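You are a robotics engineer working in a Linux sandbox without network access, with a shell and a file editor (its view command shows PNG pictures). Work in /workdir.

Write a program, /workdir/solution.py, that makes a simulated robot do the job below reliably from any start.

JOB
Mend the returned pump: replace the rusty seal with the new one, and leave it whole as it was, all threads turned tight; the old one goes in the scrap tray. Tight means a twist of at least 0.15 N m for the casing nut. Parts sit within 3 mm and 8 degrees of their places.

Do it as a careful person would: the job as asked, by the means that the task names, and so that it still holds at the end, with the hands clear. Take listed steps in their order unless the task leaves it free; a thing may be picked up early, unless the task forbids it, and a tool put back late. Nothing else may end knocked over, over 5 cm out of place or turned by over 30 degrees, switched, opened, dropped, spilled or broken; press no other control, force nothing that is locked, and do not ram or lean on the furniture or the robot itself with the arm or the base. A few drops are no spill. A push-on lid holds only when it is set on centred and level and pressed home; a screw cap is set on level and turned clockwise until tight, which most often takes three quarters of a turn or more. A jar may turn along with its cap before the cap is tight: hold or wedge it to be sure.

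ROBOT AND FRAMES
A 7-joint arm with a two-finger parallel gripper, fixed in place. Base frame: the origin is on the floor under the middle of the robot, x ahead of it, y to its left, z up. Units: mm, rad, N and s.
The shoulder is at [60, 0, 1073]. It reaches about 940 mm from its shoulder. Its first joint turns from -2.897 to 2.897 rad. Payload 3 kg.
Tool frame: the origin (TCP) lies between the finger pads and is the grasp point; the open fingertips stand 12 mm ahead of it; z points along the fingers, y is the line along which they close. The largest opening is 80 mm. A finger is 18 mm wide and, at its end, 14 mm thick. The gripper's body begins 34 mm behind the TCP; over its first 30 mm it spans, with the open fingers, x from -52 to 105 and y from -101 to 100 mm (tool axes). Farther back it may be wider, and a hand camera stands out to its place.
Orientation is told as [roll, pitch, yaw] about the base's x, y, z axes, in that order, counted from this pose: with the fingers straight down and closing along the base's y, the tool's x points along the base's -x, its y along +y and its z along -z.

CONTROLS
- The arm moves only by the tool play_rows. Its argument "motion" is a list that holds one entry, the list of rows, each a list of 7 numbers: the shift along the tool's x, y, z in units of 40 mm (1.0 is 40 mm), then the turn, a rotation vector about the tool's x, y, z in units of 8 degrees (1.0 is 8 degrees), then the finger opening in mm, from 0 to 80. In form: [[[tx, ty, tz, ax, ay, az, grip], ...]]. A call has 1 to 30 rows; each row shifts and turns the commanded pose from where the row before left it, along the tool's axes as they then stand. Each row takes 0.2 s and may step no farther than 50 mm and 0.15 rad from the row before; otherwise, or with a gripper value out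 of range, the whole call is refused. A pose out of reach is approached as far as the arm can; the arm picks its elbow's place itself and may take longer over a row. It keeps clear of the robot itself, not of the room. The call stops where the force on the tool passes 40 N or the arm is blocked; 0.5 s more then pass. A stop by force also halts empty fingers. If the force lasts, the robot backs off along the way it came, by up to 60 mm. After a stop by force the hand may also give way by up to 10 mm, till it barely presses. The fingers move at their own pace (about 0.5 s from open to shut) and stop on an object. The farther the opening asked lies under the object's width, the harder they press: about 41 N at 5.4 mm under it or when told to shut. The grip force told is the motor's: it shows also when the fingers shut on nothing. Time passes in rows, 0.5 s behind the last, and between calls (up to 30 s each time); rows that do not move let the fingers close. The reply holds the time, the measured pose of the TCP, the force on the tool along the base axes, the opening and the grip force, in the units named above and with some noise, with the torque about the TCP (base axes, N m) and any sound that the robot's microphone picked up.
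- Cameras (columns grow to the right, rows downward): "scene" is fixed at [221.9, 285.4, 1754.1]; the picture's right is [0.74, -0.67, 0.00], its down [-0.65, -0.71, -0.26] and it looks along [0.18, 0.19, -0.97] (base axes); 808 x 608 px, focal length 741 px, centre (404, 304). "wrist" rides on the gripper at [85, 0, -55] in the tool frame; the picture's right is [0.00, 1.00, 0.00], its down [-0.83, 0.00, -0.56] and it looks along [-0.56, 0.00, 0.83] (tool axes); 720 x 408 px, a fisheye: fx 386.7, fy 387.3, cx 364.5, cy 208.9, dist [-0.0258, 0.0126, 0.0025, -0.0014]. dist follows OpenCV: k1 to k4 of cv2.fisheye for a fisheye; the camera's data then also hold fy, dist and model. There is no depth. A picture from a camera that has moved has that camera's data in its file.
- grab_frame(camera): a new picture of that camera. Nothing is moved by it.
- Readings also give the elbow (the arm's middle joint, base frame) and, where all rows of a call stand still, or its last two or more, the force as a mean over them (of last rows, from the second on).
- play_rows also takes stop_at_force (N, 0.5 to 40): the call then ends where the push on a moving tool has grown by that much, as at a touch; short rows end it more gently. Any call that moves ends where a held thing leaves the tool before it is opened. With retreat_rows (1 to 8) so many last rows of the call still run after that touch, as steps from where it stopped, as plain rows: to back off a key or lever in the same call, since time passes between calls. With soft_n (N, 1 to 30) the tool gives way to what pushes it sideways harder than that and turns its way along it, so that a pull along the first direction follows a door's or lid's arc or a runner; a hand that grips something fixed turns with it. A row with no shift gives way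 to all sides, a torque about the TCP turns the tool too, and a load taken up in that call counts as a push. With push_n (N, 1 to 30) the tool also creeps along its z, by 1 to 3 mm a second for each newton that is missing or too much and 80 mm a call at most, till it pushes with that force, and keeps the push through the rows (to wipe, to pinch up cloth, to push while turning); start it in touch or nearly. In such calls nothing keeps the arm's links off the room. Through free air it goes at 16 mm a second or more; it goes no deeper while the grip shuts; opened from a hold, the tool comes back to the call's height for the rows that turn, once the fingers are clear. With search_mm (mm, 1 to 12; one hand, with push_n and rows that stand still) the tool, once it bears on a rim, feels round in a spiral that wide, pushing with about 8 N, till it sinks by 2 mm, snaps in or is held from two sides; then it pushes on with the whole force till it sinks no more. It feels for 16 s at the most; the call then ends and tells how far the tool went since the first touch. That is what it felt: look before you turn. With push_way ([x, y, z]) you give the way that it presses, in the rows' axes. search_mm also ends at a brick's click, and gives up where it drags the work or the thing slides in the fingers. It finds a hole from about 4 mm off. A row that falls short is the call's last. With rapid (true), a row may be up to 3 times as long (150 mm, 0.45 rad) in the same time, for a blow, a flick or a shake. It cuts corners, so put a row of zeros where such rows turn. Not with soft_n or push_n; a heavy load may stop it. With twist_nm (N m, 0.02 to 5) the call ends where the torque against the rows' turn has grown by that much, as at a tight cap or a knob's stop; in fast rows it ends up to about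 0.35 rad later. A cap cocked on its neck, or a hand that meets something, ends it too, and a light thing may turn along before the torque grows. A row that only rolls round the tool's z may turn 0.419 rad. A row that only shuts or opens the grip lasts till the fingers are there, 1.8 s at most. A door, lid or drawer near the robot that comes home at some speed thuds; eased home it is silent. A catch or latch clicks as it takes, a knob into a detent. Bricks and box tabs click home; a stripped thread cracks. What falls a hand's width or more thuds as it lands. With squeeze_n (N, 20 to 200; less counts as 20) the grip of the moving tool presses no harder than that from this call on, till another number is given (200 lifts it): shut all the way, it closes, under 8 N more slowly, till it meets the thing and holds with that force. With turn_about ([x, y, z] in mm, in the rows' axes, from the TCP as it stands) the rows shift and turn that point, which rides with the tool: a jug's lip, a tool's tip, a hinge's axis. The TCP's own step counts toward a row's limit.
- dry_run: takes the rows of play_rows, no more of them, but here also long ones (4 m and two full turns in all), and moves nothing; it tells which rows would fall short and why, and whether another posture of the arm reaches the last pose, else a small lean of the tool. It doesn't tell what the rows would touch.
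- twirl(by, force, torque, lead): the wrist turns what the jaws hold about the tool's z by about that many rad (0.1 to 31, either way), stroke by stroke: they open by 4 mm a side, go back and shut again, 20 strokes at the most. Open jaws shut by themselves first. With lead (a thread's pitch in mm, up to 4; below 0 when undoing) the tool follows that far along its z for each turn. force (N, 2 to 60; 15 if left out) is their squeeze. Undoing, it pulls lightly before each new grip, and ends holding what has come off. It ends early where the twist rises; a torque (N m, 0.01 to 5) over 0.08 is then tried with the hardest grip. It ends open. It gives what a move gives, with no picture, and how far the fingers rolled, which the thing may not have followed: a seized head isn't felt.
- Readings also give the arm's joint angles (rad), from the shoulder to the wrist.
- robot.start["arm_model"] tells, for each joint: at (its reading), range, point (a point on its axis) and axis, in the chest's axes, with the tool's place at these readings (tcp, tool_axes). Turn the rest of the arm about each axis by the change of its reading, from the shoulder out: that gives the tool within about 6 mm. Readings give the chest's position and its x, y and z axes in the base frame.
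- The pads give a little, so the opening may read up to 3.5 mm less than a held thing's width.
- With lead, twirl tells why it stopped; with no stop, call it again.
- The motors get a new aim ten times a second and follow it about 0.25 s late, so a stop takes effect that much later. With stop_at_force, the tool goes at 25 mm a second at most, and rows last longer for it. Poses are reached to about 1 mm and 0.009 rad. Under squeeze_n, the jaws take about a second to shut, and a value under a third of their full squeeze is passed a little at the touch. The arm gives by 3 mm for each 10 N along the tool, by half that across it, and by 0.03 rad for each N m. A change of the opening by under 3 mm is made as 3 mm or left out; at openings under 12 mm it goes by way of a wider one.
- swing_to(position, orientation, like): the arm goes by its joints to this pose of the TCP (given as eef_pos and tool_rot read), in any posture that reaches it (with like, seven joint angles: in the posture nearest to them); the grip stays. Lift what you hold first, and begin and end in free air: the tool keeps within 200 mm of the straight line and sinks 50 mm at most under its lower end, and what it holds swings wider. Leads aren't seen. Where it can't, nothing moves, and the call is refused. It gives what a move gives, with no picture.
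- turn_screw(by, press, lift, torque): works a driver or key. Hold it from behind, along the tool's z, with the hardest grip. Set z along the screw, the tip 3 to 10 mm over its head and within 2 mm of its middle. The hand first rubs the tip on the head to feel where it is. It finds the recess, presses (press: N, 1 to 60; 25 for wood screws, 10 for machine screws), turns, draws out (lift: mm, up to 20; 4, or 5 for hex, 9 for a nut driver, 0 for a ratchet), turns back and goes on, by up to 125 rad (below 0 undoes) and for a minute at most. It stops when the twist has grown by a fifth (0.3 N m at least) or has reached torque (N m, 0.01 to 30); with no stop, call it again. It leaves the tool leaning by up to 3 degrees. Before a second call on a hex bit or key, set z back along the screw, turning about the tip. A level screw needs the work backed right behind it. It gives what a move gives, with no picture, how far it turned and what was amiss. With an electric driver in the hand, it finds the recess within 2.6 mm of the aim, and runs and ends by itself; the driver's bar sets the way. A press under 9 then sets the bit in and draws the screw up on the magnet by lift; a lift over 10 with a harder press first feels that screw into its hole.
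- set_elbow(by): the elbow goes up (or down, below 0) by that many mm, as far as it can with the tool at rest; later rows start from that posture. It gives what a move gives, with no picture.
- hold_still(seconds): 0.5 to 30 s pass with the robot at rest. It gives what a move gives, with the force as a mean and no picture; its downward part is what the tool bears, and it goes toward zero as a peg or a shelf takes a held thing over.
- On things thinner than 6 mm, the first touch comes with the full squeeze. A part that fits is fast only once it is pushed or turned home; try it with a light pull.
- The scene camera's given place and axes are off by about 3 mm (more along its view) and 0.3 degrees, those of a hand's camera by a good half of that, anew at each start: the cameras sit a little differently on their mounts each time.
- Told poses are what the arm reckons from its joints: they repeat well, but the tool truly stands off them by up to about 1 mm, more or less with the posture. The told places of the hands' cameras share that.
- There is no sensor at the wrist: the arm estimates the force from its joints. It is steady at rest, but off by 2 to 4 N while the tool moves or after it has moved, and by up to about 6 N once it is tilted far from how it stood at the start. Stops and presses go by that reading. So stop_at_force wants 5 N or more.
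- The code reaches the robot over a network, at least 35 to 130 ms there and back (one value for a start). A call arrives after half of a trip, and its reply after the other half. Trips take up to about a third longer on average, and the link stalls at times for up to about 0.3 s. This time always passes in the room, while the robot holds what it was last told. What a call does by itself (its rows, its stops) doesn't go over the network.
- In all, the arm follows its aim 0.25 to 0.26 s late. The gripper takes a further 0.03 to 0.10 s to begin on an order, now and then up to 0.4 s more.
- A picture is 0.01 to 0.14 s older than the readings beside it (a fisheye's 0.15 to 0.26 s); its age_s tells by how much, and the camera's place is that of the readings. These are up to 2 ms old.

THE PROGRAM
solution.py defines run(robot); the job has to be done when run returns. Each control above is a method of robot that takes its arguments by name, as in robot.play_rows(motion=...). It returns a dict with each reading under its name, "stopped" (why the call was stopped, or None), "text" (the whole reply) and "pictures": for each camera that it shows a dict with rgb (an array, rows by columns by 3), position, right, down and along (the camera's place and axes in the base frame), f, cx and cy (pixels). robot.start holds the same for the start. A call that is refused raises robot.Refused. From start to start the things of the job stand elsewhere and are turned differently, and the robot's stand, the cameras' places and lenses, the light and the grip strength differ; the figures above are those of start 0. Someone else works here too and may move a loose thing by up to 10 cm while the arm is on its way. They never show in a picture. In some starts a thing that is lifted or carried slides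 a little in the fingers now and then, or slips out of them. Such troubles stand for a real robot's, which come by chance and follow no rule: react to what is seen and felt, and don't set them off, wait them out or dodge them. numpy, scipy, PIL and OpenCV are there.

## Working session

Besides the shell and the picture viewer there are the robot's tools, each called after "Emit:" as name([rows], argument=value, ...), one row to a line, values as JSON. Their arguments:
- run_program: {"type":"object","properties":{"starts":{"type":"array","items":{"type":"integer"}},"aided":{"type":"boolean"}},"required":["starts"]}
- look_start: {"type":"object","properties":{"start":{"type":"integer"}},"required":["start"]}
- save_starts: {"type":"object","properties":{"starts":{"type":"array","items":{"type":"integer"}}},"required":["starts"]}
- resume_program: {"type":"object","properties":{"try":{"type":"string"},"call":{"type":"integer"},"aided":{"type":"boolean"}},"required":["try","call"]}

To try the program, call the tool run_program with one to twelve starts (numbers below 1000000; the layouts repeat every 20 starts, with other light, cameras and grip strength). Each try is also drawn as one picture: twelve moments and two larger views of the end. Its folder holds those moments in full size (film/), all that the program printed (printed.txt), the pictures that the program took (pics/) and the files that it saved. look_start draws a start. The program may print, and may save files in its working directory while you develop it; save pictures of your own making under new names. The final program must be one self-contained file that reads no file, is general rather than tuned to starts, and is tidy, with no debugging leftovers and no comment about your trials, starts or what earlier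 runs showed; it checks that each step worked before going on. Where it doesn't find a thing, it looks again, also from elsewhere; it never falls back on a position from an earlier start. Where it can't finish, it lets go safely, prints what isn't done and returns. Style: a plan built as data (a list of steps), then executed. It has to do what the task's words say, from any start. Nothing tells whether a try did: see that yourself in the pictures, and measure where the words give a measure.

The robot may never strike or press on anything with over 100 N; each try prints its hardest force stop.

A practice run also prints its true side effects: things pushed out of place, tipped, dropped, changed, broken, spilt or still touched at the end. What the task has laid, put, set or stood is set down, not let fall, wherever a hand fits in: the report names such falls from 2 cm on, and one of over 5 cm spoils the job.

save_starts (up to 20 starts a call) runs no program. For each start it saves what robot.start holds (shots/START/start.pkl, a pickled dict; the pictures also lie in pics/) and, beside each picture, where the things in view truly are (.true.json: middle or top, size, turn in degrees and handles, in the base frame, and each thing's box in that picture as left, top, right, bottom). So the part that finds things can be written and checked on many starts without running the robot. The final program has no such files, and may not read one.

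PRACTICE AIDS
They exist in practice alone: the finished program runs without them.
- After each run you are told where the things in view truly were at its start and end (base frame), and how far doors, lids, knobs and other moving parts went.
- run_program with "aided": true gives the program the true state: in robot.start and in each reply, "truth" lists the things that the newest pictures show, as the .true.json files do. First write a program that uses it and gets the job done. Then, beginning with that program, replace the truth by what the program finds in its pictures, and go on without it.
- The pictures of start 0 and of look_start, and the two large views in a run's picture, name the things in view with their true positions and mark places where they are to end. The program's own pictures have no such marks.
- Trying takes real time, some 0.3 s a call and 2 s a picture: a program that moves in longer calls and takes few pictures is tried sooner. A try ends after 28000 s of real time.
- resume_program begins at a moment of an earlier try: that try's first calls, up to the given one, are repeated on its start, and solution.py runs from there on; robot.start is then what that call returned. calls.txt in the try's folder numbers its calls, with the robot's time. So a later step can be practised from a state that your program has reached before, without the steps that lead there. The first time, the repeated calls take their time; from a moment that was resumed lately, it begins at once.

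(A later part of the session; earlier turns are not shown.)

```bash
cd /workdir && cat dev/src/f_job.py
```

```text
# ---------------------------------------------------------------------- job

X, Y = np.eye(3)[:2]
CRUISE, CRUISE_WITH_COVER, OVERLOOK = BENCH + 200, BENCH + 235, BENCH + 330
CAMERA_DOWN = 0.55
FINGERTIP = 12.3
PITCH, THREAD, STROKE = 1.0, 6.0, 4.7
WRIST_HIGH, WRIST_LOW = 1.5, -3.1


class Job:
    """What is known of the bench, and the steps of the repair."""

    def __init__(self, robot):
        self.robot, self.arm = robot, Arm(robot)
        self.pump = self.tray = self.bench = self.held = None
        self.parts = {part.name: part for part in [
            *(Part(f"nut {k + 1}", NUT, stud=k) for k in range(3)),
            Part("cover", COVER), Part("clip", CLIP), Part("impeller", IMPELLER),
            Part("rusty seal", OLD_SEAL), Part("new seal", NEW_SEAL, "lost")]}

    # ---- looking

    @property
    def level(self):
        return self.pump.p[2]

    @property
    def cruise(self):
        return CRUISE_WITH_COVER if self.held is not None and self.held.kind is COVER else CRUISE

    def placed(self, place):
        return [part for part in self.parts.values() if part.place == place]

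    def room(self, without=None):
        return Room(self.bench, self.pump, self.tray, [part for part in self.placed("bench") if part is not without])

    def stud_yaws(self, offset=0.0):
        """Hand yaws that are set by the studs, the easiest for the wrist first."""
        yaws = [self.pump.yaw + bearing(way) + offset for way in STUD_WAYS]
        return sorted(yaws, key=lambda yaw: wrist_strain(self.pump.p, yaw + 0.5))

    def overlook(self, point, yaw, height=OVERLOOK):
        """A picture from straight above a point."""
        self.arm.travel(hand_pose(at_height(point, height) + 40 * heading(yaw), yaw, CAMERA_DOWN), height)
        return self.arm.look()

    def pump_model(self):
        model = list(BODY)
        for part in self.placed("pump"):
            model += raised(part.kind.model, part.kind.seat, *part.seat(Pose(np.zeros(3))).p[:2])
        return model

    def measure_pump(self, *shots):
        pose, met = fit(shots, self.pump_model(), self.pump, (1.5, 1.5, 0, 0, 0, 0.03), reaches=(6, 4, 3, 2, 1.5, 1.5))
        if met < 0.25:
            turned = [Pose(self.pump.p, spin(yaw) @ self.pump.R) for yaw in np.arange(-0.3, 0.31, 0.02)]
            pose = best_placed(shots, self.pump_model(), self.pump,
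                               [other for pose in turned for other in slid_about(pose, X, Y, 4, 1)])
            pose, met = fit(shots, self.pump_model(), pose, (1.5, 1.5, 0, 0, 0, 0.03))
            if met < 0.25:
                raise Trouble("the pump does not look as it should")
        self.pump = pose

    def look_at_pump(self, yaw, over=None):
        self.arm.travel(hand_pose(at_height(self.pump.p if over is None else over, self.cruise), yaw), self.cruise)
        self.measure_pump(self.arm.look())

    def sight_pump(self):
        """Candidates for the pump from one picture after another."""
        yield from pumps_in(Shot(self.robot.start["pictures"]["scene"]))
        for sweep in (0.0, 0.6, 1.1, -0.6):
            yield from pumps_in(self.overlook(SHOULDER + 480 * heading(sweep), sweep, BENCH + 450))
            yield from pumps_in(self.arm.look("scene"))

    def survey(self):
        """Find the pump, set the hand's camera right on it, and map the bench."""
        for sighting in self.sight_pump():
            ahead = bearing(sighting.p - SHOULDER)
            shots = [self.overlook(sighting.p, ahead)]
            near = [pose for pose in pumps_in(shots[0]) if apart(pose.p, sighting.p) < 60]
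            if near:
                break
        else:
            raise Trouble("the pump is nowhere to be seen")
        self.pump, model = near[0], self.pump_model()
        shots += [self.overlook(self.pump.p + 110 * heading(ahead + way), ahead + yaw)
                  for way, yaw in ((1.6, -1.4), (3.1, 0.0), (-1.6, 1.6))]
        self.bench = BenchMap(self.pump.p)
        for shot in shots:
            self.bench.add(shot)
        self.bench.add(Shot(self.robot.start["pictures"]["scene"]))
        close = []
        for yaw, aside, height in ((2.9, 0, 210), (1.5, 60, 225), (1.5, -60, 225), (0.0, 0, 210), (-1.5, 0, 210)):
            point = at_height(self.pump.p, BENCH + height) + aside * heading(ahead + yaw + np.pi / 2)
            self.arm.travel(hand_pose(point, ahead + yaw), CRUISE)
            close.append(self.arm.look())
        pose = best_placed(close, model, self.pump, slid_about(self.pump, X, Y, 6, 1))
        self.pump, met = fit(close + shots, model, pose, (3, 3, 2, 0, 0, 0.05), mount=self.arm.mount,
                             reaches=(9, 7, 5, 4, 3, 2, 1.5, 1.5, 1.5))
        if met < 0.35:
            raise Trouble("the pump's outline does not fit the pictures")
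        self.find_tray(shots)
        self.bench.clear(self.tray, np.add(TRAY_SIZE, 30))
        self.find(self.parts["new seal"], shots)

    def lookouts(self, near, shots=()):
        """Pictures of the bench, from near a point at first and then from all around the pump."""
        yield from shots
        ahead = bearing(self.pump.p - SHOULDER)
        if near is not None:
            for yaw in (0.0, 1.5):
                yield self.overlook(near, bearing(near - SHOULDER) + yaw)
        for way, yaw in ((1.6, 0.0), (3.1, 1.5), (-1.6, 0.0), (-1.6, -1.4), (3.1, 0.0), (1.6, 1.5)):
            yield self.overlook(self.pump.p + 190 * heading(ahead + way), ahead + yaw)
            yield self.arm.look("scene")

    def find_tray(self, shots=()):
        for shot in self.lookouts(None if self.tray is None else self.tray.p, shots):
            tray = tray_in(shot)
            if tray is not None and apart(tray.p, self.pump.p) < 480:
                self.tray = tray
                return
        raise Trouble("the scrap tray is nowhere to be seen")

    def find(self, part, shots=()):
        """Search the bench for a part and take a close look at it."""
        kind, tried = part.kind, []
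        last = self.pump.p if part.pose is None else part.pose.p
        for shot in self.lookouts(None if part.pose is None else last, shots):
            spots = shot.blobs(kind.colour, self.level + kind.height * (1.0 if kind is COVER else 0.7), *kind.area)
            taken = [other.pose.p for other in self.placed("bench") if other is not part]
            for spot in sorted(spots, key=lambda spot: apart(spot, last)):
                if all(apart(spot, other) > 15 for other in taken + tried) and self.on_bare_bench(spot, shot):
                    tried.append(spot)
                    part.pose = Pose(at_height(spot, self.level), np.eye(3) if part.pose is None else part.pose.R)
                    if self.examine(part):
                        return
        part.place = "lost"
        raise Trouble(f"the {part.name} is nowhere to be seen")

    def on_bare_bench(self, spot, shot):
        sight = np.linspace(spot, shot.origin, 200)
        before_pump = (np.linalg.norm(sight[:, :2] - self.pump.p[:2], axis=1) < 62) & (sight[:, 2] < BENCH + 155)
        return (not before_pump.any() and self.room().from_edge[self.bench.cells(spot)] > 0
                and apart(spot, SHOULDER) < 880)

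    def grasp_for(self, part):
        """The hand pose with the least lean and enough room at which to take a part from the bench."""
        kind, room = part.kind, self.room(without=part)
        point = part.pose.p + min(kind.grip, 13.5 if kind is not COVER else kind.grip) * UP
        if kind is COVER:
            yaws = [part.pose.yaw + bearing(way) for way in STUD_WAYS]
        else:
            yaws = self.stud_yaws(np.pi)[0] + np.arange(24) * np.pi / 12
        options = []
        for (index, yaw), tilt in product(enumerate(yaws), (0.0, 0.2, -0.2, 0.35, -0.35, -0.5)):
            if wrist_strain(point, yaw) < WRIST_EASY:
                hand = hand_pose(point + 7 * abs(tilt) * UP, yaw, tilt)
                gap = room.gap_of_hand(hand, kind.opening)
                if gap > 4:
                    options.append((min(gap, 22) - 70 * abs(tilt) - 0.05 * index, hand))
        if not options:
            raise Trouble(f"there is no room for the hand at the {part.name}")
        return max(options, key=lambda option: option[0])[1]

    def examine(self, part):
        """Measure a part from just above the place where it should be; tells whether it is there."""
        kind, hand = part.kind, self.grasp_for(part)
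        self.arm.jaws(kind.opening)
        self.arm.travel(hand.shifted(-60 * hand.axis), self.cruise)
        shots = [self.arm.look()]
        pose = best_placed(shots, kind.model, part.pose, slid_about(part.pose, X, Y, 14, 0.7))
        pose, met = fit(shots, kind.model, pose, (2, 2, 0.3, 0, 0, 0.1 * (kind is COVER)))
        if met < 0.3:
            return False
        part.place, part.pose = "bench", pose
        return True

    def measure_held(self, shot):
        """Where the held part sits in the hand."""
        part, hand = self.held, shot.hand
        model, pose = part.kind.model, hand @ part.pose
        pose = best_placed([shot], model, pose, slid_about(pose, hand.R[:, 0], hand.axis, 4, 0.4))
        pose, met = fit([shot], model, pose, (1.5, 1, 0.5, 0, 0.01, 0.03 * (part.kind is COVER)), hand.R)
        if met < 0.15:
            raise Trouble(f"the {part.name} has shifted in the fingers")
        part.pose = hand.inverse() @ pose
        shot.in_front = (model, pose)

    # ---- taking and setting down

    def take(self, part, pose):
        self.arm.grip(part.kind.width)
        self.held, part.place, part.pose = part, "hand", self.arm.pose.inverse() @ pose

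    def release(self, place):
        part, self.held = self.held, None
        part.place, part.pose = place, self.arm.pose @ part.pose
        self.arm.jaws(part.kind.opening)

    def come_down(self, target, gaps):
        """Approach from above in stages, each of which takes out the error left by the one before."""
        for gap in gaps:
            if not self.arm.go(target.shifted(gap * UP), step=12.0, stop_at_force=10):
                if self.arm.pose.p[2] > target.p[2] + gap + 1.5:
                    raise Trouble("the hand touched something on its way down")

    def pick_up(self, part):
        if part.place != "bench" or not self.examine(part):
            self.find(part)
        hand = self.grasp_for(part)
        self.come_down(hand, (22, 7, 0))
        self.take(part, part.pose)
        self.arm.reach(self.arm.pose.shifted(25 * UP), within=5.0)

    def hand_for(self, pose, yaw):
        """The hand pose, at about this yaw, that gives the held part a pose."""
        held = self.held.pose
        if self.held.kind is COVER:
            return pose @ held.inverse()
        upright = hand_pose(pose.p, yaw).R
        frame = swing_between(upright @ held.axis, pose.axis) @ upright
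        return Pose(pose.p - frame @ held.p, frame)

    def free_spot(self, part):
        """A place on the bench near the pump that leaves room around the part and around its neighbours."""
        kind, room, points = part.kind, self.room(without=part), self.bench.points
        from_pump, from_shoulder = self.bench.distances(self.pump.p), self.bench.distances(SHOULDER)
        lack = (np.maximum(kind.radius + 45 - room.gap(points), 0) + np.maximum(kind.radius + 80 - room.from_edge, 0)
                + np.maximum(kind.radius + 135 - from_pump, 0) + np.maximum(abs(from_shoulder - 560) - 170, 0))
        for other in self.placed("bench"):
            if COVER in (kind, other.kind):
                lack += np.maximum(140 - self.bench.distances(other.pose.p), 0)
        cost = from_pump + 8 * lack
        return at_height(points[np.unravel_index(cost.argmin(), cost.shape)], self.level)

    def set_down(self, spot, place="bench"):
        part, room = self.held, self.room()
        turned = self.arm.pose @ part.pose
        start = hand_yaw(self.arm.pose)
        options = []
        for change in np.arange(-12, 12) * np.pi / 12:
            hand = self.hand_for(Pose(spot, spin(turned.yaw + change)), start + change)
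            if wrist_strain(spot, start + change) < WRIST_EASY:
                options.append((min(room.gap_of_hand(hand, part.kind.opening), 22) - abs(change), hand))
        hand = max(options, key=lambda option: option[0])[1]
        self.arm.travel(hand.shifted(40 * UP), self.cruise)
        self.come_down(hand, (10,))
        for _ in range(3):
            self.arm.go(hand.shifted(-3 * UP), step=2.0, stop_at_force=6)
            if self.arm.pose.p[2] < hand.p[2] + 2.0:
                break
        else:
            raise Trouble(f"something is in the way under the {part.name}")
        self.release(place)
        part.pose = Pose(at_height(part.pose.p, spot[2]), spin(part.pose.yaw))
        self.arm.reach(self.arm.pose.shifted((part.kind.height + 20) * UP), within=8.0)

    def park(self, part):
        if part.place == "hand":
            self.set_down(self.free_spot(part))
        elif part.place == "lost":
            self.find(part)

    def scrap(self, part):
        if part.place != "hand":
            self.pick_up(part)
        self.arm.rise(self.cruise)
        self.find_tray()
        self.set_down(at_height(self.tray.p, self.level + TRAY_FLOOR), "tray")

    # ---- parts on the pump's axis

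    def pull_off(self, part):
        if part.place != "pump":
            return
        kind, arm = part.kind, self.arm
        yaw = self.stud_yaws(0.0 if kind is COVER else np.pi)[0]
        arm.jaws(kind.opening)
        self.look_at_pump(yaw)
        seat = part.seat(self.pump)
        yaw = nearest_angle(self.pump.yaw, yaw, np.pi / 3)
        hand = hand_pose(seat.p + kind.grip * UP, yaw)
        arm.reach(at_least(hand, self.level + STUD_TIP + 22))
        self.come_down(hand, (18, 6, 0))
        self.take(part, seat)
        arm.nudge(-14.0, step=2.0)
        if not arm.go(Pose(at_height(hand.p, self.cruise), hand.R), step=10.0):
            raise Trouble(f"the {part.name} does not come off")

    def line_up(self, part, yaw, entry):
        """Bring the held part over its seat, entry mm above it; returns the hand's pose at the seat."""
        arm = self.arm
        above = self.hand_for(part.seat(self.pump), yaw)
        arm.travel(Pose(at_height(above.p, self.cruise), above.R), self.cruise)
        arm.reach(at_least(above.shifted((entry + 25) * UP), self.level + STUD_TIP + 30))
        shot = arm.look()
        self.measure_held(shot)
        self.measure_pump(shot)
        hand = self.hand_for(part.seat(self.pump), nearest_angle(self.pump.yaw, yaw, np.pi / 3))
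        self.come_down(hand, (entry + 16, entry + 8, entry + 2.5))
        return hand

    def push_to(self, z, force):
        """Push down until the hand is at this height or bears this force; returns what is left to go."""
        arm, idle = self.arm, self.arm.lifting_force
        arm.nudge(arm.pose.p[2] - z, step=2.0, stop_at_force=force)
        for _ in range(8):
            left, spare = arm.pose.p[2] - z, force - (arm.lifting_force - idle)
            if left < 0.6 or spare < 3:
                break
            arm.nudge(min(left + GIVE * spare / 2, GIVE * spare), step=1.5)
        left = arm.pose.p[2] - z
        arm.nudge(-GIVE * max(arm.lifting_force - idle, 0.0), step=3.0)
        return left

    def press_home(self, part, force):
        """Press on a fitted part with the fingertips; tells by how much it stands too high."""
        arm = self.arm
        top = part.seat(self.pump).p + (part.kind.height + FINGERTIP) * UP
        hand = hand_pose(top, hand_yaw(arm.pose))
        arm.reach(hand.shifted(12 * UP))
        arm.jaws(13.0 if part.kind is not CLIP else 4.0)
        arm.go(hand.shifted(6 * UP))
        return self.push_to(top[2] - 1.5, force) - 1.5

    def fit_on_shaft(self, part):
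        kind, arm = part.kind, self.arm
        if part.place != "pump":
            if part.place != "hand":
                self.pick_up(part)
            hand = self.line_up(part, self.stud_yaws(np.pi)[0], SHAFT_TIP - kind.seat)
            goal = max(hand.p[2], self.level + STUD_TIP - 42)
            if self.push_to(goal, 8.0 if kind is IMPELLER else 28.0) > 3.0:
                raise Trouble(f"the {part.name} does not go onto the shaft")
            self.release("pump")
        if self.press_home(part, 12.0 if kind is IMPELLER else 30.0) > 1.2:
            raise Trouble(f"the {part.name} is not home")
        arm.rise(self.cruise)

    def fit_cover(self, part):
        if part.place != "hand":
            self.pick_up(part)
        hand = self.line_up(part, self.stud_yaws()[0], STUD_TIP - COVER.seat - 38)
        if self.push_to(hand.p[2] - 1.0, 10.0) > 2.5:
            raise Trouble("the cover does not go down over the studs")
        self.release("pump")
        self.arm.rise(self.cruise)

    # ---- nuts

    def wind_wrist(self, angle):
        self.arm.play(self.arm.roll(angle - self.arm.wrist, self.arm.opening))

    def stroke(self, point, angle):
        """Centre the open hand on a nut, turn the nut once, let go and turn back."""
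        arm = self.arm
        centre = hand_pose(at_height((point + arm.pose.p) / 2, point[2]), hand_yaw(arm.pose))
        rows = (arm.rows_to(centre) + arm.still(SHUT) + arm.roll(angle, SHUT)
                + arm.still(NUT.opening) + arm.roll(-angle, NUT.opening))
        if not arm.play(rows):
            raise Trouble("the hand was stopped while it turned a nut")

    def comes_free(self):
        """Pull lightly at the gripped nut, and leave it lifted if it follows."""
        before = self.arm.pose.p[2]
        self.arm.nudge(-3.0, step=3.5)
        if self.arm.pose.p[2] - before > 1.7:
            return True
        self.arm.nudge(3.0, step=3.5)
        return False

    def unscrew(self, part):
        if part.place != "pump":
            return
        arm = self.arm
        arm.jaws(NUT.opening)
        self.look_at_pump(bearing(self.pump.p - SHOULDER) - WRIST_HIGH)
        seat = part.seat(self.pump)
        grip = seat.p + NUT.grip * UP
        arm.reach(hand_pose(at_height(grip, self.cruise), hand_yaw(arm.pose)))
        self.wind_wrist(WRIST_HIGH)
        self.come_down(hand_pose(grip, hand_yaw(arm.pose)), (22, 8, 0))
        rise = PITCH * STROKE / (2 * np.pi)
        sure = int(THREAD / rise)
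        for count in range(sure):
            self.stroke(grip + (count + 0.5) * rise * UP, -STROKE)
        for _ in range(8):
            arm.go(hand_pose(grip + THREAD * UP, hand_yaw(arm.pose)))
            arm.jaws(SHUT)
            arm.play(arm.roll(-STROKE, SHUT))
            held = arm.pose.inverse() @ seat.shifted(THREAD * UP)
            if self.comes_free():
                self.take(part, arm.pose @ held)
                arm.go(arm.pose.shifted(16 * UP), step=4.0)
                return
            arm.play(arm.still(NUT.opening) + arm.roll(STROKE, NUT.opening))
        raise Trouble(f"{part.name} does not come off")

    def screw_on(self, part):
        arm = self.arm
        if part.place != "hand":
            self.pick_up(part)
        yaw = bearing(self.pump.p - SHOULDER) - WRIST_LOW
        hand = self.line_up(part, yaw, STUD_TIP - NUT.seat)
        if self.push_to(hand.p[2] + THREAD - 1.0, 6.0) > 2.5:
            raise Trouble(f"{part.name} does not go onto its stud")
        self.release("pump")
        grip = part.seat(self.pump).p + NUT.grip * UP
        self.wind_wrist(WRIST_LOW)
        drop = PITCH * STROKE / (2 * np.pi)
        for count in range(9):
            self.stroke(grip + max(THREAD - (count + 1) * drop, 0.0) * UP, STROKE)
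        arm.call("twirl", by=3.0, lead=PITCH, force=30, torque=0.18)
        arm.rise(self.cruise)

    # ---- ends

    def recover(self):
        """After a mishap, note what the hand has lost and get it into free air."""
        arm = self.arm
        if self.held is not None and arm.least_width is None:
            part, self.held = self.held, None
            part.place, part.pose = "lost", Pose(at_height(arm.pose.p, self.level), spin((arm.pose @ part.pose).yaw))
        if self.held is None and arm.opening < arm.width:
            arm.jaws(min(arm.width + 12, 80.0))
        arm.rise(self.cruise)

    def withdraw(self):
        self.arm.rise(OVERLOOK)


def at_least(pose, z):
    return Pose(at_height(pose.p, max(pose.p[2], z)), pose.R)
```

```bash
cd /workdir && cat dev/src/g_plan.py dev/wrap.py dev/build.py dev/util.py; ls dev runs
```

```text
# --------------------------------------------------------------------- plan

NUTS = ("nut 1", "nut 2", "nut 3")
PLAN = [
    ("survey",),
    *((action, nut) for nut in NUTS for action in ("unscrew", "park")),
    *((action, part) for part in ("cover", "clip", "impeller") for action in ("pull_off", "park")),
    ("pull_off", "rusty seal"),
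    ("scrap", "rusty seal"),
    *(("fit_on_shaft", part) for part in ("new seal", "impeller", "clip")),
    ("fit_cover", "cover"),
    *(("screw_on", nut) for nut in NUTS),
    ("withdraw",),
]
ATTEMPTS = 4


def carry_out(job, step):
    """Try a step until it works; tells whether it did."""
    action, *names = step
    for attempt in range(ATTEMPTS):
        try:
            if attempt:
                job.recover()
            getattr(job, action)(*(job.parts[name] for name in names))
            return True
        except (Trouble, job.robot.Refused) as trouble:
            print(f"{' '.join(step)}: {trouble}")
    return False


def run(robot):
    job = Job(robot)
    for index, step in enumerate(PLAN):
        if not carry_out(job, step):
            print("Not done:", "; ".join(" ".join(step) for step in PLAN[index:]))
            return
    print("The pump has its new seal and is closed tight.")


# ===================== development harness (not part of the final program)
import pickle as _pk, time as _time, copy as _copy, traceback as _tb
_LOG = open("log.txt", "w")
_S = dict(n=0, truth=None, shots=[], job=None, t0=_time.time())
_NAMES = {"nut": "casing nut", "cover": "casing cover", "clip": "impeller clip", "impeller": "vaned impeller"}
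def _log(*a): _LOG.write(" ".join(str(x) for x in a) + "\n"); _LOG.flush()
def _r(v, d=1): return str(np.round(np.asarray(v, float), d).tolist()).replace(" ", "")
def _tr(names):
    return " ".join(f"{t['name']}:{_r(t['centre'],0)}/y{t['yaw']:.0f}/t{t.get('tilt')}" for t in (_S['truth'] or []) if t['name'] in names).replace(".0", "")
def _tname(part): return _NAMES.get(part.name.split()[0], part.name)
class _Spy:
    def __init__(s, robot): s._r = robot; s.start = robot.start; s.Refused = robot.Refused; _S['truth'] = robot.start.get('truth')
    def __getattr__(s, name):
        def call(**kw):
            r = getattr(s._r, name)(**kw); _S['n'] += 1
            if r.get('truth'): _S['truth'] = r['truth']
            if name == 'grab_frame': return r
            opts = {k: v for k, v in kw.items() if k != 'motion'}
            extra = [l for l in r['text'].split('\n') if any(w in l for w in ('heard', 'went', 'twist', 'fingers', 'short'))]
            if name != 'hold_still':
                _log(f"  #{_S['n']} {'rows%d' % len(kw['motion'][0]) if 'motion' in kw else name} {opts or ''} t{r['t']} p{_r(r['eef_pos'])} r{_r(r['tool_rot'],3)} F{_r(r['force'])} m{r['moment'][2]} w{r['grip_width']}/{r['grip_force']} q{_r(np.array(r['joint angles'])[[0,2,6]],2)}",
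                     ('STOP ' + r['stopped'][:70]) if r['stopped'] else '', extra or '')
            return r
        return call
_look = Arm.look
def _look2(self, camera="wrist"):
    s = _look(self, camera); s.n = _S['n']; job = _S['job']
    _S['shots'].append(dict(n=s.n, camera=camera, meta={k: v for k, v in s.picture.items() if k != 'rgb'}, p=self.pose.p, R=self.pose.R, grip=self.width, truth=_S['truth'], step=_S.get('step'),
        mount=self.mount.copy(), pump=None if job.pump is None else (job.pump.p, job.pump.R), parts={k: (p.place, None if p.pose is None else (p.pose.p, p.pose.R)) for k, p in job.parts.items()}))
    return s
Arm.look = _look2
_fit = fit
def fit(shots, model, pose, play, *a, **k):
    out, met = _fit(shots, model, pose, play, *a, **k)
    _log(f"  FIT {_tb.extract_stack()[-2].name} pics{[getattr(s,'n',0) for s in shots]} p{_r(out.p,2)} d{_r(out.p-pose.p,2)} yaw{np.degrees(out.yaw):.2f} tilt{np.degrees(out.tilt):.1f} met{met:.2f}", _r(k['mount'], 4) if 'mount' in k else '')
    return out, met
def _trace(name):
    f = getattr(Job, name)
    def g(self, *a, **k):
        part = next((x for x in a if isinstance(x, Part)), self.held)
        try: return f(self, *a, **k)
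        finally:
            if part is not None: _log(f" <{name} {part.name} {part.place} {'' if part.pose is None else _r(part.pose.p,2)+' tilt%.1f'%np.degrees(min(part.pose.tilt,np.pi-part.pose.tilt))} | {_tr((_tname(part),'returned pump'))}")
    setattr(Job, name, g)
for _n in ('examine', 'measure_held', 'take', 'release', 'press_home', 'line_up'): _trace(_n)
_carry = carry_out
def carry_out(job, step):
    _S['job'] = job; _S['step'] = step
    _log(f"STEP {step} call {_S['n']} real {_time.time()-_S['t0']:.0f}")
    _S.setdefault('states', {})[_S['n']] = _copy.deepcopy(dict(step=step, pump=job.pump and (job.pump.p, job.pump.R), tray=job.tray and (job.tray.p, job.tray.R), mount=job.arm.mount, opening=job.arm.opening, least=job.arm.least_width,
        held=job.held and job.held.name, bench=job.bench and (job.bench.points[120, 120], np.packbits(job.bench.bare)), parts={k: (p.place, None if p.pose is None else (p.pose.p, p.pose.R)) for k, p in job.parts.items()}))
    try: return _carry(job, step)
    finally: _pk.dump(dict(shots=_S['shots'], states=_S['states']), open("meta.pkl", "wb"))
_print = print
def print(*a): _log("PRINT", *a); _print(*a)
_run = run
def _restore(job, st):
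    job.pump = st['pump'] and Pose(*st['pump']); job.tray = st['tray'] and Pose(*st['tray']); job.arm.mount[:] = st['mount']; job.arm.opening = st['opening']; job.arm.least_width = st['least']
    if st['bench']:
        job.bench = BenchMap(st['bench'][0]); job.bench.bare = np.unpackbits(st['bench'][1]).reshape(job.bench.bare.shape).astype(bool)
    for k, (place, pose) in st['parts'].items(): job.parts[k].place, job.parts[k].pose = place, pose and Pose(*pose)
    job.held = st['held'] and job.parts[st['held']]
def run(robot):
    robot = _Spy(robot)
    try:
        if RESUME is None:
            if LAST is not None: del PLAN[LAST:]
            return _run(robot)
        import base64, zlib
        n, st = _pk.loads(zlib.decompress(base64.b64decode(RESUME))); _S['n'] = n
        job = Job(robot); _restore(job, st); _S['job'] = job
        if 'experiment' in globals(): return experiment(job)
        for step in PLAN[PLAN.index(st['step']):LAST]:
            if not carry_out(job, step): print("Not done", step); return
    finally:
        _log("END", _S['n'], f"real {_time.time()-_S['t0']:.0f}", _tr(('casing nut', 'casing cover', 'impeller clip', 'vaned impeller', 'new seal', 'rusty seal', 'returned pump', 'scrap tray')))
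        _pk.dump(dict(shots=_S['shots'], states=_S.get('states')), open("meta.pkl", "wb"))
"""build.py [final | last=N | resume=runs/X@call | extra=file]"""
import sys, glob, pickle, base64, zlib, ast
o=dict(a.split('=') if '=' in a else (a,1) for a in sys.argv[1:])
src=''.join(open(f).read() for f in sorted(glob.glob('/workdir/dev/src/*.py')))
if 'final' not in o:
    res=None
    if 'resume' in o:
        d,n=o['resume'].split('@'); st=pickle.load(open(f'/workdir/{d}/meta.pkl','rb'))['states']
        res=base64.b64encode(zlib.compress(pickle.dumps((int(n),st[int(n)])))).decode()
    src+=open('/workdir/dev/wrap.py').read()+f"\nRESUME={res!r}\nLAST={o.get('last')}\n"
    if 'extra' in o: src+=open(o['extra']).read()
ast.parse(src); open('/workdir/solution.py','w').write(src); print(len(src.split('\n')),'lines')
import pickle, glob, sys, os
def load_src(names):
    g={'__name__':'sol'}
    import types
    m=types.ModuleType('sol'); sys.modules['sol']=m
    src=''.join(open(f).read() for f in sorted(glob.glob('/workdir/dev/src/*.py')) if os.path.basename(f)[0] in names)
    exec(compile(src,'sol','exec'), m.__dict__)
    return m
import numpy as np, cv2
def shot(S, f, mount=np.zeros(6)):
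    d=pickle.load(open(f,'rb'))
    wrist=d['pic'].get('model')=='fisheye'
    s=S.Shot(d['pic'], mount, S.Pose(d['p'],d['R']) if wrist else None, d.get('grip',80)); s.truth=d.get('truth'); s.name=f
    return s
def overlay(S, s, items, zoom=3, pad=15, box=None):
    L=[S.Outline(s,m,p) for m,p in items]
    px=np.concatenate([l.pixels for l in L])
    if box is None:
        lo=np.maximum(px.min(0)-pad,0).astype(int); hi=np.minimum(px.max(0)+pad,s.rgb.shape[1::-1]).astype(int)
    else: lo,hi=np.array(box[:2]),np.array(box[2:])
    im=s.picture['rgb'][lo[1]:hi[1],lo[0]:hi[0],::-1]
    if zoom>20: zoom=zoom/max(im.shape[:2])
    im=cv2.resize(im,None,fx=zoom,fy=zoom,interpolation=cv2.INTER_CUBIC)
    for q in px:
        x,y=(q-lo+0.5)*zoom-0.5; cv2.circle(im,(int(round(x*8)),int(round(y*8))),7,(255,0,255),-1,cv2.LINE_AA,3)
    return im
def sheet(ims, cols, out, labels=None):
    h=max(i.shape[0] for i in ims); w=max(i.shape[1] for i in ims); rows=(len(ims)+cols-1)//cols
    W=np.zeros((rows*h,cols*w,3),np.uint8)
    for k,i in enumerate(ims):
        W[k//cols*h:k//cols*h+i.shape[0],k%cols*w:k%cols*w+i.shape[1]]=i
        if labels: cv2.putText(W,labels[k],(k%cols*w+4,k//cols*h+14),0,0.45,(255,255,255),1)
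    cv2.imwrite(out,W)
def tr(truth,name): return [t for t in truth if t['name']==name]
def dims(S, cases, model, reach=3):
    """cases: list of (shot,pose). prints radial / height corrections for each edge of the model"""
    from dataclasses import replace
    groups={}
    for i,d in enumerate(model):
        for e in ('rim','sides','base'):
            if getattr(d,e) is not None: groups.setdefault((d.radius,d.foot,d.top,e,round(np.hypot(d.x,d.y))),[]).append(i)
    for (r,f,t,e,off),idx in groups.items():
        m=S.unseen(model)
        for i in idx: m[i]=replace(m[i],**{e:getattr(model[i],e)})
        A=[];B=[];W=[]
        for s,p in cases:
            try: l=S.Outline(s,m,p)
            except ValueError: continue
            if not len(l.points): continue
            mis,w=l.seek(reach)
            C=np.array([[model[i].x,model[i].y,0] for i in idx]); d=l.points[:,None]-C; d[...,2]=0
            k=np.abs(np.linalg.norm(d,axis=2)-r).argmin(1); out=d[np.arange(len(k)),k]/r
            J=[np.sum((s.project(p.carry(l.points+0.01*v))-l.pixels)*l.normals,1)/0.01 for v in (out,S.UP)]
            A.append(np.array(J).T);B.append(mis);W.append(w)
        if not A: continue
        A,B,W=map(np.concatenate,(A,B,W)); x=np.zeros(2)
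        for tol in (3,1.5,1,1,1):
            w=W/(1+((B-A@x)/tol)**2); x=np.linalg.solve(A.T@(w[:,None]*A)+np.eye(2)*1,A.T@(w*B))
        res=B-A@x
        print(f'  r={r} z={f}..{t} off={off} {e:5s} n={len(B)} dr={x[0]:+.2f} dz={x[1]:+.2f} w={W.mean():.2f} in1px={np.mean(W*(np.abs(res)<1))/W.mean():.2f} mad={np.median(np.abs(res)):.2f}')
def true_pose(S,t,yaw=None):
    return S.Pose(np.array([*t['centre'][:2],t['foot_top_z'][0]],float), S.spin(np.radians(t['yaw']+90)))
dev:
build.py
e1.py
e10.py
e11.py
e12.py
e13.py
e14.py
e15.py
e16.py
e17.py
e2.py
e3.py
e4.py
e5.py
e6.py
e7.py
e8.py
e9.py
lg.sh
lib.py
mont.py
src
t1.py
t2.py
t3.py
t4.py
t5.py
util.py
wrap.py

runs:
002_start0
003_start19
004_start19
005_start19
006_start19
007_start19
008_start19
009_start19
010_start19
011_start19
012_start19
013_start19
014_start19
015_start19
016_start19
017_start19
018_start19
019_start0
019_start15
019_start2
019_start6
020_start0
020_start15
020_start19
020_start6
021_start15
021_start17
```

```bash
cd /workdir && cut -c1-230 runs/021_start17/log.txt | head -80; ls runs/021_start17/pics
```

```text
STEP ('survey',) call 0 real 0
  #1 rows2  t1.0 p[346.6,410.9,1190.7] r[0.0,0.0,0.002] F[0.0,-1.0,-0.6] m-0.03 w79.9/0.1 q[0.93,0.03,0.96]  
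  #2 rows11  t3.9 p[579.8,-0.7,1189.1] r[0.005,0.55,0.002] F[-2.0,-0.9,0.6] m0.06 w79.9/0.1 q[0.46,-0.56,-0.11]  
  #5 rows11  t7.8 p[483.0,424.8,1068.5] r[-0.002,0.553,0.789] F[0.2,-2.0,0.2] m-0.07 w79.9/0.1 q[0.91,-0.18,-0.05]  
  #8 rows11  t11.7 p[406.9,448.7,1068.9] r[-0.005,0.548,-0.614] F[-2.3,0.2,-1.2] m0.11 w79.9/0.0 q[0.98,-0.24,1.12]  
  #11 rows11  t15.6 p[402.2,348.8,1070.6] r[-0.006,0.548,0.789] F[-0.1,-2.3,0.7] m-0.08 w79.9/0.2 q[1.0,-0.21,-0.02]  
  #14 rows13  t19.9 p[501.3,343.3,1070.2] r[0.002,0.548,2.391] F[2.8,-0.8,1.7] m-0.05 w79.9/0.1 q[0.93,-0.12,-1.28]  
  #17 rows12  t24.2 p[454.6,396.1,949.8] r[-0.003,0.0,-2.59] F[-0.8,0.9,-2.0] m0.06 w79.9/0.0 q[0.9,-0.11,-2.93]  
  #20 rows11  t28.1 p[408.9,356.8,964.9] r[-0.002,0.007,2.283] F[0.3,1.6,-0.5] m0.08 w79.9/0.1 q[0.94,-0.14,-1.48]  
  #23 rows3  t30.5 p[499.5,435.0,964.7] r[0.003,-0.002,2.293] F[-0.4,-0.9,-0.7] m0.03 w79.9/0.1 q[0.94,-0.18,-1.56]  
  #26 rows12  t34.7 p[454.8,396.0,950.6] r[0.002,0.002,0.787] F[-0.8,-0.6,-1.0] m-0.03 w79.9/0.1 q[1.09,-0.31,-0.06]  
  #29 rows12  t38.7 p[454.6,396.0,949.0] r[0.002,0.0,-0.71] F[1.1,-0.1,1.1] m0.1 w79.9/0.0 q[1.26,-0.49,1.4]  
  FIT survey pics[19, 22, 25, 28, 31, 7, 10, 13, 16] p[452.36,396.01,740.31] d[-0.23,-2.74,0.31] yaw45.00 tilt0.0 met0.61 [2.3286,-1.3344,-0.3319,0.0006,0.0009,0.0016]
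  #32 rows3  t42.1 p[454.8,395.7,1070.3] r[0.002,0.0,-0.707] F[0.4,0.7,-1.0] m0.07 w79.9/0.0 q[1.26,-0.48,1.48]  
  #33 rows13  t45.4 p[342.0,554.5,1069.3] r[-0.002,0.547,0.787] F[-0.5,-3.4,0.9] m-0.11 w79.9/0.0 q[1.2,-0.25,0.21]  
  #38 rows12  t50.8 p[286.2,296.8,1070.7] r[0.003,0.553,2.293] F[2.5,0.0,0.6] m0.02 w79.9/0.0 q[1.39,-0.21,-0.88]  
  #43 rows12  t56.2 p[612.2,285.7,1068.8] r[0.005,0.55,0.791] F[-0.1,-2.7,0.8] m0.03 w79.9/0.0 q[0.84,-0.51,-0.43]  
  #48 rows11  t61.3 p[616.2,235.2,1070.0] r[-0.004,0.553,-0.621] F[-3.2,-1.5,-2.3] m-0.15 w79.9/0.0 q[0.81,-0.7,0.66]  
  #53 rows11  t66.4 p[340.9,294.4,1069.1] r[0.0,0.545,0.796] F[-1.1,-0.7,-0.1] m-0.03 w79.9/0.1 q[1.18,-0.37,0.03]  
  #58 rows12  t71.8 p[285.9,555.7,1068.6] r[0.005,0.555,2.297] F[0.9,-2.0,0.2] m0.2 w79.9/0.0 q[1.47,-0.16,-0.9]  
PRINT survey: the new seal is nowhere to be seen
  #63 rows3  t75.5 p[286.8,555.1,1190.4] r[0.005,0.553,2.295] F[1.0,0.6,2.4] m0.17 w79.9/0.1 q[1.46,-0.14,-1.01]  
  #64 rows18  t79.7 p[579.0,0.0,1190.5] r[0.007,0.546,0.004] F[-2.1,-1.4,-1.3] m-0.08 w79.9/0.0 q[0.68,-0.86,-0.18]  
  #67 rows11  t84.3 p[483.4,426.8,1069.3] r[-0.002,0.557,0.789] F[-0.8,-0.9,0.2] m-0.18 w79.9/0.1 q[1.11,-0.48,-0.14]  
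  #68 rows1  t85.8 p[479.9,428.0,1069.2] r[-0.002,0.548,0.791] F[-0.2,-0.4,0.0] m-0.19 w79.9/0.0 q[1.12,-0.48,-0.13]  
  #71 rows11  t89.8 p[404.5,448.7,1070.1] r[0.002,0.555,-0.604] F[-1.8,-0.2,-2.2] m-0.01 w79.9/0.1 q[1.32,-0.6,1.08]  
  #74 rows11  t93.7 p[399.6,349.5,1069.8] r[-0.004,0.551,0.791] F[0.5,-2.9,-0.1] m-0.11 w79.9/0.1 q[1.28,-0.52,-0.06]  
  #77 rows13  t98.1 p[499.4,343.4,1069.6] r[0.002,0.552,2.391] F[0.8,-0.5,-0.3] m-0.07 w79.9/0.0 q[1.22,-0.4,-1.28]  
  #80 rows12  t102.3 p[452.2,396.6,950.1] r[-0.003,0.001,-2.579] F[-0.2,-0.9,0.4] m0.06 w79.9/0.1 q[1.18,-0.39,-2.99]  
  #83 rows11  t106.2 p[407.4,356.4,965.7] r[-0.001,0.003,2.292] F[0.4,-0.5,-0.8] m-0.15 w79.9/0.0 q[1.22,-0.42,-1.49]  
  #86 rows3  t108.6 p[497.5,435.7,964.3] r[0.002,0.0,2.29] F[-0.5,1.2,0.3] m0.01 w79.9/0.1 q[1.23,-0.48,-1.64]  
  #89 rows12  t112.7 p[452.6,396.1,950.7] r[-0.002,0.0,0.787] F[0.6,-1.8,-1.4] m0.07 w79.9/0.1 q[1.47,-0.7,-0.14]  
  #92 rows12  t116.7 p[452.7,395.7,949.8] r[0.0,0.006,-0.707] F[-0.5,1.0,-0.1] m0.03 w79.9/0.0 q[1.7,-0.93,1.26]  
  FIT survey pics[82, 85, 88, 91, 94, 70, 73, 76, 79] p[452.41,395.92,740.44] d[-0.07,-0.17,0.44] yaw44.98 tilt0.0 met0.63 [2.2523,-1.4675,-0.3334,0.0013,0.0006,0.001]
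  #95 rows3  t120.1 p[452.5,395.8,1070.2] r[0.0,0.005,-0.703] F[-1.3,-0.7,-0.5] m0.01 w79.9/0.0 q[1.78,-1.0,1.45]  
  #96 rows13  t123.2 p[342.5,554.6,1069.6] r[0.004,0.55,0.794] F[-0.9,-2.3,2.0] m-0.02 w79.9/0.2 q[1.41,-0.61,0.1]  
  #101 rows12  t128.6 p[286.2,297.4,1070.0] r[-0.005,0.55,2.293] F[-1.2,-1.1,1.7] m0.16 w79.9/0.0 q[1.77,-0.55,-0.77]  
  #106 rows12  t134.0 p[611.3,285.8,1071.4] r[-0.003,0.551,0.785] F[-2.4,-2.3,1.8] m-0.11 w79.9/0.1 q[1.0,-0.81,-0.52]  
  #111 rows11  t139.2 p[615.2,236.0,1069.7] r[0.0,0.555,-0.616] F[-2.0,-0.8,-1.8] m-0.11 w79.9/0.1 q[1.01,-1.01,0.57]  
  #116 rows11  t144.3 p[340.7,294.5,1069.7] r[-0.007,0.544,0.794] F[0.1,-1.6,0.6] m-0.19 w79.9/0.0 q[1.7,-0.87,0.08]  
  #121 rows12  t149.7 p[287.9,556.0,1070.2] r[0.0,0.552,2.287] F[2.0,-0.7,0.2] m-0.06 w79.9/0.1 q[1.85,-0.64,-1.0]  
PRINT survey: the new seal is nowhere to be seen
  #126 rows3  t153.3 p[287.2,556.5,1190.5] r[0.002,0.548,2.29] F[1.4,0.0,0.1] m-0.06 w79.9/0.1 q[1.85,-0.66,-1.11]  
  #127 rows18  t157.4 p[580.5,-0.5,1190.9] r[-0.002,0.553,-0.002] F[-2.9,-1.6,-2.0] m0.07 w79.9/0.1 q[0.86,-1.19,-0.31]  
  #130 rows11  t161.3 p[482.9,429.6,1070.4] r[-0.007,0.55,0.791] F[-0.8,-2.7,0.2] m-0.05 w79.9/0.0 q[1.32,-0.85,-0.26]  
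  #131 rows1  t162.1 p[480.5,427.1,1070.1] r[0.007,0.551,0.796] F[-1.9,-1.3,0.3] m0.05 w79.9/0.0 q[1.33,-0.85,-0.26]  
  #134 rows11  t165.9 p[404.8,447.7,1069.2] r[0.0,0.544,-0.614] F[-1.4,-2.3,-0.1] m0.01 w79.9/0.0 q[1.85,-1.2,0.99]  
  #137 rows11  t169.9 p[401.0,349.7,1069.3] r[0.011,0.548,0.799] F[1.5,-2.1,-1.1] m-0.16 w79.9/0.0 q[1.71,-1.01,-0.18]  
  #140 rows13  t174.3 p[499.1,343.9,1070.0] r[0.005,0.553,2.396] F[1.7,-1.4,1.5] m0.15 w79.9/0.0 q[1.69,-0.88,-1.3]  
  #143 rows12  t178.5 p[452.7,396.7,949.0] r[0.0,-0.002,-2.587] F[-0.9,-0.3,-0.6] m0.13 w79.9/0.1 q[1.51,-0.73,-3.07]  
  #146 rows11  t182.4 p[407.0,355.9,965.3] r[-0.007,0.002,2.293] F[0.2,1.3,-0.9] m0.0 w79.9/0.1 q[1.68,-0.88,-1.48]  
  #149 rows3  t184.8 p[498.1,436.1,964.0] r[0.005,-0.004,2.297] F[-0.9,0.6,0.8] m0.04 w79.9/0.0 q[1.52,-0.81,-1.78]  
  #152 rows12  t189.1 p[452.0,396.9,950.2] r[-0.003,0.004,0.789] F[0.8,2.0,-1.0] m0.15 w79.9/0.0 q[1.92,-1.18,-0.37]  
  #155 rows12  t193.2 p[452.7,395.8,950.1] r[0.002,-0.003,-0.707] F[-0.7,-1.0,-1.1] m0.02 w79.9/0.0 q[2.05,-1.37,0.95]  
  FIT survey pics[145, 148, 151, 154, 157, 133, 136, 139, 142] p[452.43,396.05,740.3] d[-0.13,-0.02,0.3] yaw44.97 tilt0.0 met0.61 [1.9123,-1.4914,-0.0849,0.0015,-0.001,0.0009]
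  #158 rows3  t196.7 p[453.1,395.0,1070.5] r[0.002,-0.003,-0.703] F[1.5,-1.2,0.1] m0.13 w79.9/0.1 q[2.2,-1.63,1.02]  
  #159 rows13  t199.9 p[342.6,554.8,1070.8] r[0.003,0.552,0.789] F[0.2,-3.2,-0.7] m-0.36 w79.9/0.2 q[1.52,-0.84,0.03]  
  #164 rows12  t205.4 p[287.0,297.0,1069.4] r[-0.01,0.546,2.288] F[1.5,-0.3,-0.5] m0.08 w79.9/0.0 q[2.11,-0.82,-0.64]  
  #169 rows12  t210.7 p[611.4,286.6,1069.4] r[-0.002,0.557,0.791] F[-2.0,-0.8,0.3] m0.03 w79.9/0.1 q[1.09,-1.0,-0.6]  
  #174 rows11  t215.7 p[615.7,235.9,1070.7] r[-0.002,0.554,-0.618] F[-4.4,-0.6,-1.3] m-0.05 w79.9/0.1 q[1.1,-1.2,0.51]  
  #179 rows11  t220.8 p[341.4,294.3,1069.0] r[-0.002,0.548,0.793] F[-0.2,-3.2,1.6] m-0.04 w79.9/0.1 q[2.5,-1.81,-0.25]  
  #184 rows12  t226.2 p[286.4,556.2,1069.4] r[0.002,0.555,2.291] F[1.3,-0.4,0.6] m0.04 w79.9/0.1 q[2.13,-1.0,-1.13]  
PRINT survey: the new seal is nowhere to be seen
  #189 rows3  t229.8 p[286.7,556.5,1190.7] r[0.002,0.551,2.29] F[1.1,-0.5,0.2] m-0.08 w79.9/0.1 q[2.1,-1.04,-1.23]  
  #190 rows18  t234.7 p[580.8,0.8,1190.9] r[0.003,0.548,0.0] F[-2.1,-2.7,-0.4] m-0.21 w79.9/0.0 q[0.91,-1.3,-0.37]  
  #193 rows11  t238.6 p[479.9,427.8,1067.9] r[-0.005,0.553,0.794] F[1.3,-3.6,1.5] m-0.28 w79.9/0.0 q[1.42,-1.02,-0.33]  
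  #194 rows1  t240.1 p[481.5,427.5,1070.4] r[-0.002,0.55,0.794] F[-0.4,-1.9,1.1] m-0.1 w79.9/0.0 q[1.41,-1.02,-0.33]  
  #197 rows11  t244.1 p[404.3,447.8,1069.6] r[0.005,0.557,-0.606] F[-1.8,-0.5,-1.2] m0.1 w79.9/0.1 q[1.98,-1.43,0.88]  
  #200 rows11  t248.0 p[399.9,350.1,1070.9] r[-0.003,0.551,0.792] F[-1.1,-2.4,1.2] m-0.12 w79.9/0.0 q[1.87,-1.24,-0.27]  
  #203 rows13  t252.2 p[498.9,344.4,1069.8] r[0.006,0.555,2.405] F[0.2,-0.9,1.8] m0.15 w79.9/0.0 q[1.97,-1.18,-1.34]  
  #206 rows12  t256.4 p[453.4,396.8,950.3] r[-0.003,0.002,-2.59] F[-1.3,-0.6,0.1] m0.23 w79.9/0.1 q[1.61,-0.84,-3.1]  
  #209 rows11  t260.3 p[406.6,356.5,964.2] r[-0.005,0.002,2.299] F[0.4,-0.1,-1.1] m-0.1 w79.9/0.1 q[1.94,-1.14,-1.49]  
  #212 rows3  t262.7 p[498.3,435.8,964.3] r[0.007,0.002,2.293] F[-0.2,-1.6,-1.5] m-0.06 w79.9/0.1 q[1.61,-0.92,-1.82]  
  #215 rows12  t266.8 p[452.8,396.7,950.7] r[0.005,0.0,0.784] F[-0.1,-0.8,0.3] m0.01 w79.9/0.1 q[2.0,-1.29,-0.47]  
  #218 rows12  t270.9 p[452.3,396.9,950.5] r[-0.002,-0.005,-0.709] F[-0.8,-1.3,-0.6] m0.15 w79.9/0.1 q[2.08,-1.44,0.88]  
  FIT survey pics[208, 211, 214, 217, 220, 196, 199, 202, 205] p[452.36,395.92,740.14] d[-0.01,0.48,0.14] yaw45.11 tilt0.0 met0.62 [2.2035,-1.366,-0.2298,0.0005,0.0006,0.0034]
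  #221 rows3  t274.2 p[452.8,396.7,1069.7] r[-0.002,-0.005,-0.705] F[0.0,-0.1,-0.6] m-0.09 w79.9/0.0 q[2.17,-1.67,0.95]  
  #222 rows13  t277.3 p[341.6,553.6,1070.4] r[0.0,0.551,0.794] F[-0.6,-3.4,0.7] m-0.14 w79.9/0.0 q[1.56,-0.92,0.0]  
  #227 rows12  t282.8 p[285.8,297.2,1069.9] r[-0.003,0.548,2.29] F[-0.9,-0.5,0.8] m0.27 w79.9/0.1 q[2.19,-0.88,-0.61]  
  #232 rows12  t288.9 p[611.9,286.3,1069.8] r[-0.002,0.548,0.787] F[-0.8,-0.9,-0.6] m-0.11 w79.9/0.1 q[0.99,-0.78,-0.51]  
000_scene.json
000_scene.png
000_wrist.json
000_wrist.png
004_wrist.json
004_wrist.png
008_wrist.json
008_wrist.png
012_wrist.json
012_wrist.png
015_wrist.json
015_wrist.png
019_wrist.json
019_wrist.png
023_wrist.json
023_wrist.png
026_wrist.json
026_wrist.png
030_wrist.json
030_wrist.png
034_wrist.json
034_wrist.png
037_wrist.json
037_wrist.png
042_wrist.json
042_wrist.png
045_scene.json
045_scene.png
048_wrist.json
048_wrist.png
051_scene.json
051_scene.png
054_wrist.json
054_wrist.png
057_scene.json
057_scene.png
060_wrist.json
060_wrist.png
063_scene.json
063_scene.png
066_wrist.json
066_wrist.png
069_scene.json
069_scene.png
072_wrist.json
072_wrist.png
075_scene.json
075_scene.png
080_wrist.json
080_wrist.png
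085_wrist.json
085_wrist.png
089_wrist.json
089_wrist.png
092_wrist.json
092_wrist.png
096_wrist.json
096_wrist.png
100_wrist.json
100_wrist.png
103_wrist.json
103_wrist.png
107_wrist.json
107_wrist.png
110_wrist.json
110_wrist.png
114_wrist.json
114_wrist.png
119_wrist.json
119_wrist.png
121_scene.json
121_scene.png
124_wrist.json
124_wrist.png
126_scene.json
126_scene.png
129_wrist.json
129_wrist.png
131_scene.json
131_scene.png
134_wrist.json
134_wrist.png
136_scene.json
136_scene.png
139_wrist.json
139_wrist.png
141_scene.json
141_scene.png
144_wrist.json
144_wrist.png
146_scene.json
146_scene.png
150_wrist.json
150_wrist.png
155_wrist.json
155_wrist.png
158_wrist.json
158_wrist.png
162_wrist.json
162_wrist.png
165_wrist.json
165_wrist.png
169_wrist.json
169_wrist.png
172_wrist.json
172_wrist.png
175_wrist.json
175_wrist.png
179_wrist.json
179_wrist.png
182_wrist.json
182_wrist.png
187_wrist.json
187_wrist.png
189_scene.json
189_scene.png
192_wrist.json
192_wrist.png
194_scene.json
194_scene.png
197_wrist.json
197_wrist.png
199_scene.json
199_scene.png
202_wrist.json
202_wrist.png
204_scene.json
204_scene.png
207_wrist.json
207_wrist.png
209_scene.json
209_scene.png
212_wrist.json
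212_wrist.png
214_scene.json
214_scene.png
218_wrist.json
218_wrist.png
223_wrist.json
223_wrist.png
226_wrist.json
226_wrist.png
229_wrist.json
229_wrist.png
232_wrist.json
232_wrist.png
236_wrist.json
236_wrist.png
239_wrist.json
239_wrist.png
242_wrist.json
242_wrist.png
245_wrist.json
245_wrist.png
249_wrist.json
249_wrist.png
253_wrist.json
253_wrist.png
255_scene.json
255_scene.png
258_wrist.json
258_wrist.png
260_scene.json
260_scene.png
263_wrist.json
263_wrist.png
265_scene.json
265_scene.png
268_wrist.json
268_wrist.png
270_scene.json
270_scene.png
273_wrist.json
273_wrist.png
275_scene.json
275_scene.png
278_wrist.json
278_wrist.png
280_scene.json
280_scene.png
```

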